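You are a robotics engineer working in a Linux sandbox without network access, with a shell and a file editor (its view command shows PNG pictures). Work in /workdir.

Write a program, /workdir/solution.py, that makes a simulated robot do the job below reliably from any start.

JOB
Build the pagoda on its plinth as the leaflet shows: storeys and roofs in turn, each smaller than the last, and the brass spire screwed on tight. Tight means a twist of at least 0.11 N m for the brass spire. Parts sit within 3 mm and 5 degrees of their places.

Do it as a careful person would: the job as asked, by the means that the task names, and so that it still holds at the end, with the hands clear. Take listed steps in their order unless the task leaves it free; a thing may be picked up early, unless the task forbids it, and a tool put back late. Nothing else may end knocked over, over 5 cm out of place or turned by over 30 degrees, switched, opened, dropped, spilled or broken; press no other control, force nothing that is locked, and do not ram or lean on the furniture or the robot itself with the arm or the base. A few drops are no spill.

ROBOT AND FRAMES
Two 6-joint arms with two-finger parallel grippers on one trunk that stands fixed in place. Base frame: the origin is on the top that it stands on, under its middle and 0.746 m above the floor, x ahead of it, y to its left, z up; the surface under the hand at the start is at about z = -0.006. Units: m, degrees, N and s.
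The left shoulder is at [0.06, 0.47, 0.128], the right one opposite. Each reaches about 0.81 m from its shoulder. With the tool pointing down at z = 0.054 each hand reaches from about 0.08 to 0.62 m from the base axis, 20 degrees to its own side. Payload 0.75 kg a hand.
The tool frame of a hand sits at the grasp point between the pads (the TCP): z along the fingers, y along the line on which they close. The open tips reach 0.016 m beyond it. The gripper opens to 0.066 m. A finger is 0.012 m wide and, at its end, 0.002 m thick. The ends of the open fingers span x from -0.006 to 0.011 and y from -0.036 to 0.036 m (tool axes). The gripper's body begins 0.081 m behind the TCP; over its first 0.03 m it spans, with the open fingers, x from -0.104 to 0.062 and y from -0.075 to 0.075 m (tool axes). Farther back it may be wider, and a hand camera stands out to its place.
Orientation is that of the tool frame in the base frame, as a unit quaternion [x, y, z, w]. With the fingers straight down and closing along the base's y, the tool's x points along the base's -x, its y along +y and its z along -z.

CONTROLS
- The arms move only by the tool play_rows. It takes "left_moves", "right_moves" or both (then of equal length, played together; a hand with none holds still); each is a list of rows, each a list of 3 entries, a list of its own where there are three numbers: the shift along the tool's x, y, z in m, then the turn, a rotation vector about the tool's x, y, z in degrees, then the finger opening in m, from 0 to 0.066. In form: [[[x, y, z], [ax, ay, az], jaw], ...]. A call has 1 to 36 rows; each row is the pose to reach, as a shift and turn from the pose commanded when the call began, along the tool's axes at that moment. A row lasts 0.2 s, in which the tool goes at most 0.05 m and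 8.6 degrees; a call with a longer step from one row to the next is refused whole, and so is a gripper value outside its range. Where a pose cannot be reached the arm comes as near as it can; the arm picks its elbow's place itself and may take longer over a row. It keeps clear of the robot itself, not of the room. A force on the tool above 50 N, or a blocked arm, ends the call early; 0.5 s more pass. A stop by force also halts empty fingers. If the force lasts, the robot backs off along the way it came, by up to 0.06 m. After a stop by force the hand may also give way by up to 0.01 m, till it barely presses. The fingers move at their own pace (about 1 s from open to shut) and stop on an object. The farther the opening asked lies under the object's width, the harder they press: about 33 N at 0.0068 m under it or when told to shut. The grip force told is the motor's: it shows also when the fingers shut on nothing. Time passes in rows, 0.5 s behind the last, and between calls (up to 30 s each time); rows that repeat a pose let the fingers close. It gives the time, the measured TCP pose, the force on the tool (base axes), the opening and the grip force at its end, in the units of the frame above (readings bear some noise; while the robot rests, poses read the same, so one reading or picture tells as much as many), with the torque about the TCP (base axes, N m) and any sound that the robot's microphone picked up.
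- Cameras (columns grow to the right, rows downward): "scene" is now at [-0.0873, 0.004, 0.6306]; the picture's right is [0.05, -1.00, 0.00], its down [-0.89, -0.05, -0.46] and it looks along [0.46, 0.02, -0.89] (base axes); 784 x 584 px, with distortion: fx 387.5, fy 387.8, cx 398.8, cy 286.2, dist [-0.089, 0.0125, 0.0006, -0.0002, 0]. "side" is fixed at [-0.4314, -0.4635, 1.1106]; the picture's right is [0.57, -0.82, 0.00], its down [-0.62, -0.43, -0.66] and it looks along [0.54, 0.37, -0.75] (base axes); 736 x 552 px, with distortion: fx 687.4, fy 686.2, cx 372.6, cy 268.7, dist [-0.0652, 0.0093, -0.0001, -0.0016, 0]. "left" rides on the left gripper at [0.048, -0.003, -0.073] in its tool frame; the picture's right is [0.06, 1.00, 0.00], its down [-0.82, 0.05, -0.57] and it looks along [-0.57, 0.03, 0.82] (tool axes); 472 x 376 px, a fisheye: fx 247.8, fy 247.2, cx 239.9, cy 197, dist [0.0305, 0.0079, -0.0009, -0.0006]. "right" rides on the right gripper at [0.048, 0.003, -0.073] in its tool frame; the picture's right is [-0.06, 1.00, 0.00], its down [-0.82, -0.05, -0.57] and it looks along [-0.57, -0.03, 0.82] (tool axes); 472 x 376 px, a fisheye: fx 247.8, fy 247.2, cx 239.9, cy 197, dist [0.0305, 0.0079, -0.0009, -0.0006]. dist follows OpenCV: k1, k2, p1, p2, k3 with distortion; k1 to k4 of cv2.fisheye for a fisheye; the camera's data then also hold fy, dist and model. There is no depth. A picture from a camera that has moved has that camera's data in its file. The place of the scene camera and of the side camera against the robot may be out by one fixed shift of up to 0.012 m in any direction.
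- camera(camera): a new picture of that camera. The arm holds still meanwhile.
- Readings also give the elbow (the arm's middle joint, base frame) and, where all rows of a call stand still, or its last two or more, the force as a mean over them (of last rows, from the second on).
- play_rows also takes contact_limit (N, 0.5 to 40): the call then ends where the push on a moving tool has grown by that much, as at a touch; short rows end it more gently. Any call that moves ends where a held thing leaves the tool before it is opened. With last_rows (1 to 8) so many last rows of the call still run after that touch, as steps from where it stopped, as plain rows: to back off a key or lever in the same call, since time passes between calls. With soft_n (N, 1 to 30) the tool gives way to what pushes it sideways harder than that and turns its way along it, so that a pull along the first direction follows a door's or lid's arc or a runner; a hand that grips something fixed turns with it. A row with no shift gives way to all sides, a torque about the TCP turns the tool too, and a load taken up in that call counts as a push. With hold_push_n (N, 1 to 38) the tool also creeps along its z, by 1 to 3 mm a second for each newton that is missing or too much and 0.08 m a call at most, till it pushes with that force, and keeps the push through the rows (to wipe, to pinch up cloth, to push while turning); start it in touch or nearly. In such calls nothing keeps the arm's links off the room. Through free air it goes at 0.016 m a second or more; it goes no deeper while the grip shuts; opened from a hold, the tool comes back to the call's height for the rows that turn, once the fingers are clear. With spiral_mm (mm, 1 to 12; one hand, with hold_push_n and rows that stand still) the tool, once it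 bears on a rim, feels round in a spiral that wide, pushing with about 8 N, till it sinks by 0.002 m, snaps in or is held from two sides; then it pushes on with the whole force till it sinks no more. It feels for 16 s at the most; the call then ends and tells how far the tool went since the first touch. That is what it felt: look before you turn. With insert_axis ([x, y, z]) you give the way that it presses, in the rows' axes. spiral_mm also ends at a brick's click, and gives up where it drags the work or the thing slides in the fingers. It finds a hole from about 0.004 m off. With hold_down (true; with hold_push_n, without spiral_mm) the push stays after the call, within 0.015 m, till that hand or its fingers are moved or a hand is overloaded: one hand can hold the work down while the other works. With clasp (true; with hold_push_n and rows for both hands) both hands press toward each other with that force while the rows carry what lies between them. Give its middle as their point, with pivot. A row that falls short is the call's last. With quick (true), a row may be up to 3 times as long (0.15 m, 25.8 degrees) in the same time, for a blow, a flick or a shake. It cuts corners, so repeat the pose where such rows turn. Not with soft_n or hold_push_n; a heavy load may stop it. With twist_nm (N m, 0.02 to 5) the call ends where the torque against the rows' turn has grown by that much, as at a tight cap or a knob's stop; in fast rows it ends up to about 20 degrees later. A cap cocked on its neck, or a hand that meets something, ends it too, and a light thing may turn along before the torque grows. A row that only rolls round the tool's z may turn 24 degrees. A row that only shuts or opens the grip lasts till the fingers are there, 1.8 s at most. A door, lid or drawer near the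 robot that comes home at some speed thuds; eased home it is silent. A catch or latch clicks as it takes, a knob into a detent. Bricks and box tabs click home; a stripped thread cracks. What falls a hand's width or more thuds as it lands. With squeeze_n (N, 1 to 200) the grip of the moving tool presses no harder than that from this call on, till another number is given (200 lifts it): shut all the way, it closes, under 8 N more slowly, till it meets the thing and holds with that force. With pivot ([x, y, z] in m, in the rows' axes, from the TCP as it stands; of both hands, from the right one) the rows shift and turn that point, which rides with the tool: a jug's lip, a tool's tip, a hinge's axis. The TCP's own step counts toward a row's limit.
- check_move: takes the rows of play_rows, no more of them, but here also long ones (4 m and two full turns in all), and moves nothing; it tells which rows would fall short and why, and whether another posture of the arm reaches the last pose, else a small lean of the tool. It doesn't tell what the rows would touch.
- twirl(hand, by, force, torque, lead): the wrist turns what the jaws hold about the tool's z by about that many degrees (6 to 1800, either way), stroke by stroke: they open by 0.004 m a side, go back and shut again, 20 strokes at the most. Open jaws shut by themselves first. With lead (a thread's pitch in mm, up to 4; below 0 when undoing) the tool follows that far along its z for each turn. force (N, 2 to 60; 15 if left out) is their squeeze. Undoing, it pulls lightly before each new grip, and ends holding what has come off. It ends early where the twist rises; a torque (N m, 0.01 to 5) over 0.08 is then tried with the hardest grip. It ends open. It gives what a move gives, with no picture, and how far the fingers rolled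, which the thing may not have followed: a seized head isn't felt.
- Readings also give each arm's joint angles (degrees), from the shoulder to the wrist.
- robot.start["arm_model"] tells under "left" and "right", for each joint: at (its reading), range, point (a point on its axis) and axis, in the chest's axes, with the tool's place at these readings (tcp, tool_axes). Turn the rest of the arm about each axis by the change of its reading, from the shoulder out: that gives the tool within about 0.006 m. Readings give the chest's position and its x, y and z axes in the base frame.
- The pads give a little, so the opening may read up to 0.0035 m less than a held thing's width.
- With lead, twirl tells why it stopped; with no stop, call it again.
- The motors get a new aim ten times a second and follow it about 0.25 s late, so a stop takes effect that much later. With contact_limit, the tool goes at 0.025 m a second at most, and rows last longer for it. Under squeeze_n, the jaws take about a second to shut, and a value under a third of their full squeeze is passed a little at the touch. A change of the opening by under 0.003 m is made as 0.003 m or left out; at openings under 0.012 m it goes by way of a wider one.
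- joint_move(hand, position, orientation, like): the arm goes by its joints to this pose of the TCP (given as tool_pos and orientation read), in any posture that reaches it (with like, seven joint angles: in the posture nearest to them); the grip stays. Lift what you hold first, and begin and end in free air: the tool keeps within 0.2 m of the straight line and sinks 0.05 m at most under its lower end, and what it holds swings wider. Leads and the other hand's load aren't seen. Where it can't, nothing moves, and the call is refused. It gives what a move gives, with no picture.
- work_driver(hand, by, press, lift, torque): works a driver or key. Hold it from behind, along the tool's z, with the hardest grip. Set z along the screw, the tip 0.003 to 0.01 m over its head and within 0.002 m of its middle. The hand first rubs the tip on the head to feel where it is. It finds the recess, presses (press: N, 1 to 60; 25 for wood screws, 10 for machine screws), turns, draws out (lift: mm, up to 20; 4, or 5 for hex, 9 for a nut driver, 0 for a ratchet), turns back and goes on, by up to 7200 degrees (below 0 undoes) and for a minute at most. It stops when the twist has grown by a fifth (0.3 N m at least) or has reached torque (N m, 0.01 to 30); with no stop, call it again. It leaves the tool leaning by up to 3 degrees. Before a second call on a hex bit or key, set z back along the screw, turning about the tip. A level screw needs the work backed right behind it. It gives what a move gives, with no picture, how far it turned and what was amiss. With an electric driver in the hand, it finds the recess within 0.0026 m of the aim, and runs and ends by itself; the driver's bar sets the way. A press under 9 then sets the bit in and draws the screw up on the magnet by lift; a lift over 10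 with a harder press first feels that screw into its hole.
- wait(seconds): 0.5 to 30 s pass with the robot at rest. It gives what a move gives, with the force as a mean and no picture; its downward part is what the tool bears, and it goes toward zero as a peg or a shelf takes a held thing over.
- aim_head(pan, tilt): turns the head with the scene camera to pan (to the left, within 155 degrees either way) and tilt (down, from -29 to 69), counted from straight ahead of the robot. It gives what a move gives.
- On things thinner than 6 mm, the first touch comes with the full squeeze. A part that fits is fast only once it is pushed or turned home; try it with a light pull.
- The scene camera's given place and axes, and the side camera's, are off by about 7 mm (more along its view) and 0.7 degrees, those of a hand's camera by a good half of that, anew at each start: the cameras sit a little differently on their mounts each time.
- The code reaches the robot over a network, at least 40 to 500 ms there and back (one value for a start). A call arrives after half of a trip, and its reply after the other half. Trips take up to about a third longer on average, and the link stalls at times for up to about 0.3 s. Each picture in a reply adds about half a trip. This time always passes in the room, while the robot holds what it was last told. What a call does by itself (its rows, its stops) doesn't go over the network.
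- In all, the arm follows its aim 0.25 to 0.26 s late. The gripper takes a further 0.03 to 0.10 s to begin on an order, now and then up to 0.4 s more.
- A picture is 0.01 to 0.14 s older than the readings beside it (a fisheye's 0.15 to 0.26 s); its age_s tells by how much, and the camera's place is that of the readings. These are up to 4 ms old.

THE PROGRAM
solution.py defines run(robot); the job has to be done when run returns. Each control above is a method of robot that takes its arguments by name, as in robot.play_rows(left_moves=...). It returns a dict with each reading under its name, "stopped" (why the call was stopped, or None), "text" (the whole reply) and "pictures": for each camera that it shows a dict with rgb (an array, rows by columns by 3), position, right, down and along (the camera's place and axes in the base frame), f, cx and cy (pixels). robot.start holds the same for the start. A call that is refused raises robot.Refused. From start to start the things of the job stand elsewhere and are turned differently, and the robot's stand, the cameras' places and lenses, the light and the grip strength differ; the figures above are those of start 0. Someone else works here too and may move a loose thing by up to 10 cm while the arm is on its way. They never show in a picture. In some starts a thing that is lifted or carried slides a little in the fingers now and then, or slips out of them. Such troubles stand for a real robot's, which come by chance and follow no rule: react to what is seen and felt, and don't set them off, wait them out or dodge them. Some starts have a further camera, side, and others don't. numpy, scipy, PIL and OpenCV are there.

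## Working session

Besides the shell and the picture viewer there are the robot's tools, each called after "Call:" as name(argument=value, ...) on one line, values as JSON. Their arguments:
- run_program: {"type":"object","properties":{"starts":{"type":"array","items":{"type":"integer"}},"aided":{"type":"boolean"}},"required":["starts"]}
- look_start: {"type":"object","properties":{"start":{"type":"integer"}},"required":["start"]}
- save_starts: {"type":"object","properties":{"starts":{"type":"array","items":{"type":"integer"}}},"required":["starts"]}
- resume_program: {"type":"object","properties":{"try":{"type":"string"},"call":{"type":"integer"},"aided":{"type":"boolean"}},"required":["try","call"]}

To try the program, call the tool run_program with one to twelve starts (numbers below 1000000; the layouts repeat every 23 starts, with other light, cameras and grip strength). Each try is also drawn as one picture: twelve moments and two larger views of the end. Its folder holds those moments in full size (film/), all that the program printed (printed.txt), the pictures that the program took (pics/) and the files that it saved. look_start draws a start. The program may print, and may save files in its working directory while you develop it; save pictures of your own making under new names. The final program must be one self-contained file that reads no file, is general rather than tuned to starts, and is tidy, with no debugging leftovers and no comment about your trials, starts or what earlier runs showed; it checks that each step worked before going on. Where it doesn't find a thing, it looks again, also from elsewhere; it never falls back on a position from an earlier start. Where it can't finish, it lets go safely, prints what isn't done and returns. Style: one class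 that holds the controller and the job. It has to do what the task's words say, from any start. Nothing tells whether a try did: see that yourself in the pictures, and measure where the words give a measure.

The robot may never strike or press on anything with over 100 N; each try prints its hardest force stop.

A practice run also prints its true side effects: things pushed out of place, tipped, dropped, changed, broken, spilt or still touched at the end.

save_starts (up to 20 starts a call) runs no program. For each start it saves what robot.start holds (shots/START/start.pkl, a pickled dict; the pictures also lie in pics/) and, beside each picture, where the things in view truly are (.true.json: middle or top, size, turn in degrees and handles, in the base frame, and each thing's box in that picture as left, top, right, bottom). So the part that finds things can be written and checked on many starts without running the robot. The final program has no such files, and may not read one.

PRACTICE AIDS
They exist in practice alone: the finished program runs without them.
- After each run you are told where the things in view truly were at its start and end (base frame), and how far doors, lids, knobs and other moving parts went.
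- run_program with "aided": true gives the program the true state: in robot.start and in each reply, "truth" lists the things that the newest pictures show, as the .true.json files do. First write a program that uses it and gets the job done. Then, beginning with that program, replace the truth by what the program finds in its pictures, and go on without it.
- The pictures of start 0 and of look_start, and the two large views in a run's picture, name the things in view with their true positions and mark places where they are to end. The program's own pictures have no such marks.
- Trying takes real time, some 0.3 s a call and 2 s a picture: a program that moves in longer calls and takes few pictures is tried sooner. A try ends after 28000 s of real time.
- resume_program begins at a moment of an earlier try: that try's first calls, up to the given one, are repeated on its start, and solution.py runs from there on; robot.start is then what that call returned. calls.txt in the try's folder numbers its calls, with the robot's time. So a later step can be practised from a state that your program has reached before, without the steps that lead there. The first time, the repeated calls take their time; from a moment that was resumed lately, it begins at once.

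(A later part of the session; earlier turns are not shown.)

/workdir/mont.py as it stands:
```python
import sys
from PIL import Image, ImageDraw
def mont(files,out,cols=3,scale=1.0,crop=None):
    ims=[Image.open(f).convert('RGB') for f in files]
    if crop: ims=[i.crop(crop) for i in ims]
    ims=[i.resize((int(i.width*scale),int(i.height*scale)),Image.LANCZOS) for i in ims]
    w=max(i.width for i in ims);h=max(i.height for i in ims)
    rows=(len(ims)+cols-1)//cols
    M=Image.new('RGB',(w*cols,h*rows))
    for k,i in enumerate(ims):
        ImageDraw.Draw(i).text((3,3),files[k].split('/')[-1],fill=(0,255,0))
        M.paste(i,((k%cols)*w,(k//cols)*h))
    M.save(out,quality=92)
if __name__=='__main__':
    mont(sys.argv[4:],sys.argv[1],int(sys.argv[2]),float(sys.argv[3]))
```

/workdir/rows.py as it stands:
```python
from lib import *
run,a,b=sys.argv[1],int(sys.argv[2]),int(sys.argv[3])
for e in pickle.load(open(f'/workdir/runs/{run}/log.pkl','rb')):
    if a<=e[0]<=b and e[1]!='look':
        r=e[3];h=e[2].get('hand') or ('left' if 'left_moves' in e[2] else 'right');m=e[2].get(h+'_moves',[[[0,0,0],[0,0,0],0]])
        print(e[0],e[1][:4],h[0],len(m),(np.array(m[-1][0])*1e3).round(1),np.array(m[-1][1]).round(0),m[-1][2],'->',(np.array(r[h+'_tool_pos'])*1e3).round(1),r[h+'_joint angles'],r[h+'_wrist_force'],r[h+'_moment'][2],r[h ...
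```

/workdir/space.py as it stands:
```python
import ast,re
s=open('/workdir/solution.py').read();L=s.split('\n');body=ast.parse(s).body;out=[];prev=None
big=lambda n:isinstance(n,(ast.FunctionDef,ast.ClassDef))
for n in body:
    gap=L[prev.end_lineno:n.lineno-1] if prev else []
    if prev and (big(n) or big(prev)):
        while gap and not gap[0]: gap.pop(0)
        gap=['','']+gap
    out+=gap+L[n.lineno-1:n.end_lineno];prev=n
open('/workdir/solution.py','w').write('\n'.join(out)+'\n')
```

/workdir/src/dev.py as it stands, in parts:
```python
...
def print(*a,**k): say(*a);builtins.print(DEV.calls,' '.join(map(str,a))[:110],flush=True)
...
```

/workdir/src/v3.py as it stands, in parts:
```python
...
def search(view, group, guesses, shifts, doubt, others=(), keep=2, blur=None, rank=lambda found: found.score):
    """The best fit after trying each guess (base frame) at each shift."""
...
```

Call:
run_program(starts=[105101,216315], aided=true)

```text
start 105101: the program ran to its end; ended at 1103 s after 616 calls; force stops 0; side effects: none; picture: runs/046_start105101/film.png
truly, at the start (base frame, m): pagoda plinth middle [0.252, -0.008, 0.02], turned 94.0 degrees; largest pagoda storey middle [0.148, -0.252, 0.02], turned -54.0 degrees; largest pagoda roof middle [0.41, 0.347, 0.019], turned 83.0 degrees; second largest pagoda storey middle [0.173, 0.346, 0.02], turned 84.0 degrees; second largest pagoda roof middle [0.485, -0.06, 0.019], turned -154.0 degrees; second smallest pagoda storey middle [0.272, -0.22, 0.02], turned 117.0 degrees; second smallest pagoda roof middle [0.481, 0.181, 0.019], turned 173.0 degrees; smallest pagoda storey middle [0.329, 0.22, 0.02], turned -25.0 degrees; smallest pagoda roof middle [0.493, -0.416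, 0.018], turned 103.0 degrees; brass spire middle [0.357, -0.264, 0.008], turned 120.0 degrees; pagoda leaflet middle [0.722, 0.074, 0.132], turned -85.0 degrees
truly, at the end (base frame, m): pagoda plinth middle [0.252, -0.007, 0.02], turned 93.0 degrees; largest pagoda storey middle [0.251, -0.008, 0.051], turned 3.0 degrees; largest pagoda roof middle [0.252, -0.007, 0.08], turned 3.0 degrees; second largest pagoda storey middle [0.251, -0.007, 0.109], turned -177.0 degrees; second largest pagoda roof middle [0.251, -0.007, 0.137], turned -88.0 degrees; second smallest pagoda storey middle [0.251, -0.007, 0.166], turned -177.0 degrees; second smallest pagoda roof middle [0.252, -0.007, 0.195], turned 93.0 degrees; smallest pagoda storey middle [0.252, -0.007, 0.224], turned 3.0 degrees; smallest pagoda roof middle [0.252, -0.006, 0.253], turned -177.0 degrees; brass spire middle [0.252, -0.006, 0.29], turned -130.0 degrees
94 Trouble: the left arm stopped short: out of reach
616 The pagoda is built; the twist on the spire read 0.32 N m.

start 216315: the program ran to its end; ended at 1055 s after 559 calls; force stops 0; side effects: none; picture: runs/046_start216315/film.png
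truly, at the start (base frame, m): pagoda plinth middle [0.163, -0.02, 0.014], turned 166.0 degrees; largest pagoda storey middle [0.06, -0.274, 0.014], turned 168.0 degrees; largest pagoda roof middle [0.477, 0.429, 0.013], turned 164.0 degrees; second largest pagoda storey middle [0.312, 0.31, 0.014], turned 17.0 degrees; second largest pagoda roof middle [0.349, -0.035, 0.013], turned 53.0 degrees; second smallest pagoda storey middle [0.214, -0.262, 0.014], turned 155.0 degrees; second smallest pagoda roof middle [0.227, 0.208, 0.013], turned 72.0 degrees; smallest pagoda storey middle [0.543, 0.29, 0.014], turned 79.0 degrees; smallest pagoda roof middle [0.371, -0.3, 0.012], turned 157.0 degrees; brass spire middle [0.446, -0.126, 0.002], turned -88.0 degrees; pagoda leaflet middle [0.631, -0.016, 0.126], turned -106.0 degrees
truly, at the end (base frame, m): pagoda plinth middle [0.163, -0.02, 0.014], turned 166.0 degrees; largest pagoda storey middle [0.163, -0.02, 0.045], turned 164.0 degrees; largest pagoda roof middle [0.163, -0.02, 0.074], turned 76.0 degrees; second largest pagoda storey middle [0.163, -0.021, 0.103], turned -14.0 degrees; second largest pagoda roof middle [0.163, -0.021, 0.132], turned -13.0 degrees; second smallest pagoda storey middle [0.163, -0.02, 0.161], turned 166.0 degrees; second smallest pagoda roof middle [0.162, -0.02, 0.19], turned -14.0 degrees; smallest pagoda storey middle [0.162, -0.02, 0.219], turned -14.0 degrees; smallest pagoda roof middle [0.162, -0.019, 0.247], turned 166.0 degrees; brass spire middle [0.162, -0.019, 0.286], turned -103.0 degrees; notebook middle [0.521, -0.6, 0.0], turned -107.0 degrees
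27 Trouble: the right arm stopped short: stopped in row 5 (right hand): the held thing left the tool; the command
559 The pagoda is built; the twist on the spire read 0.32 N m.
```

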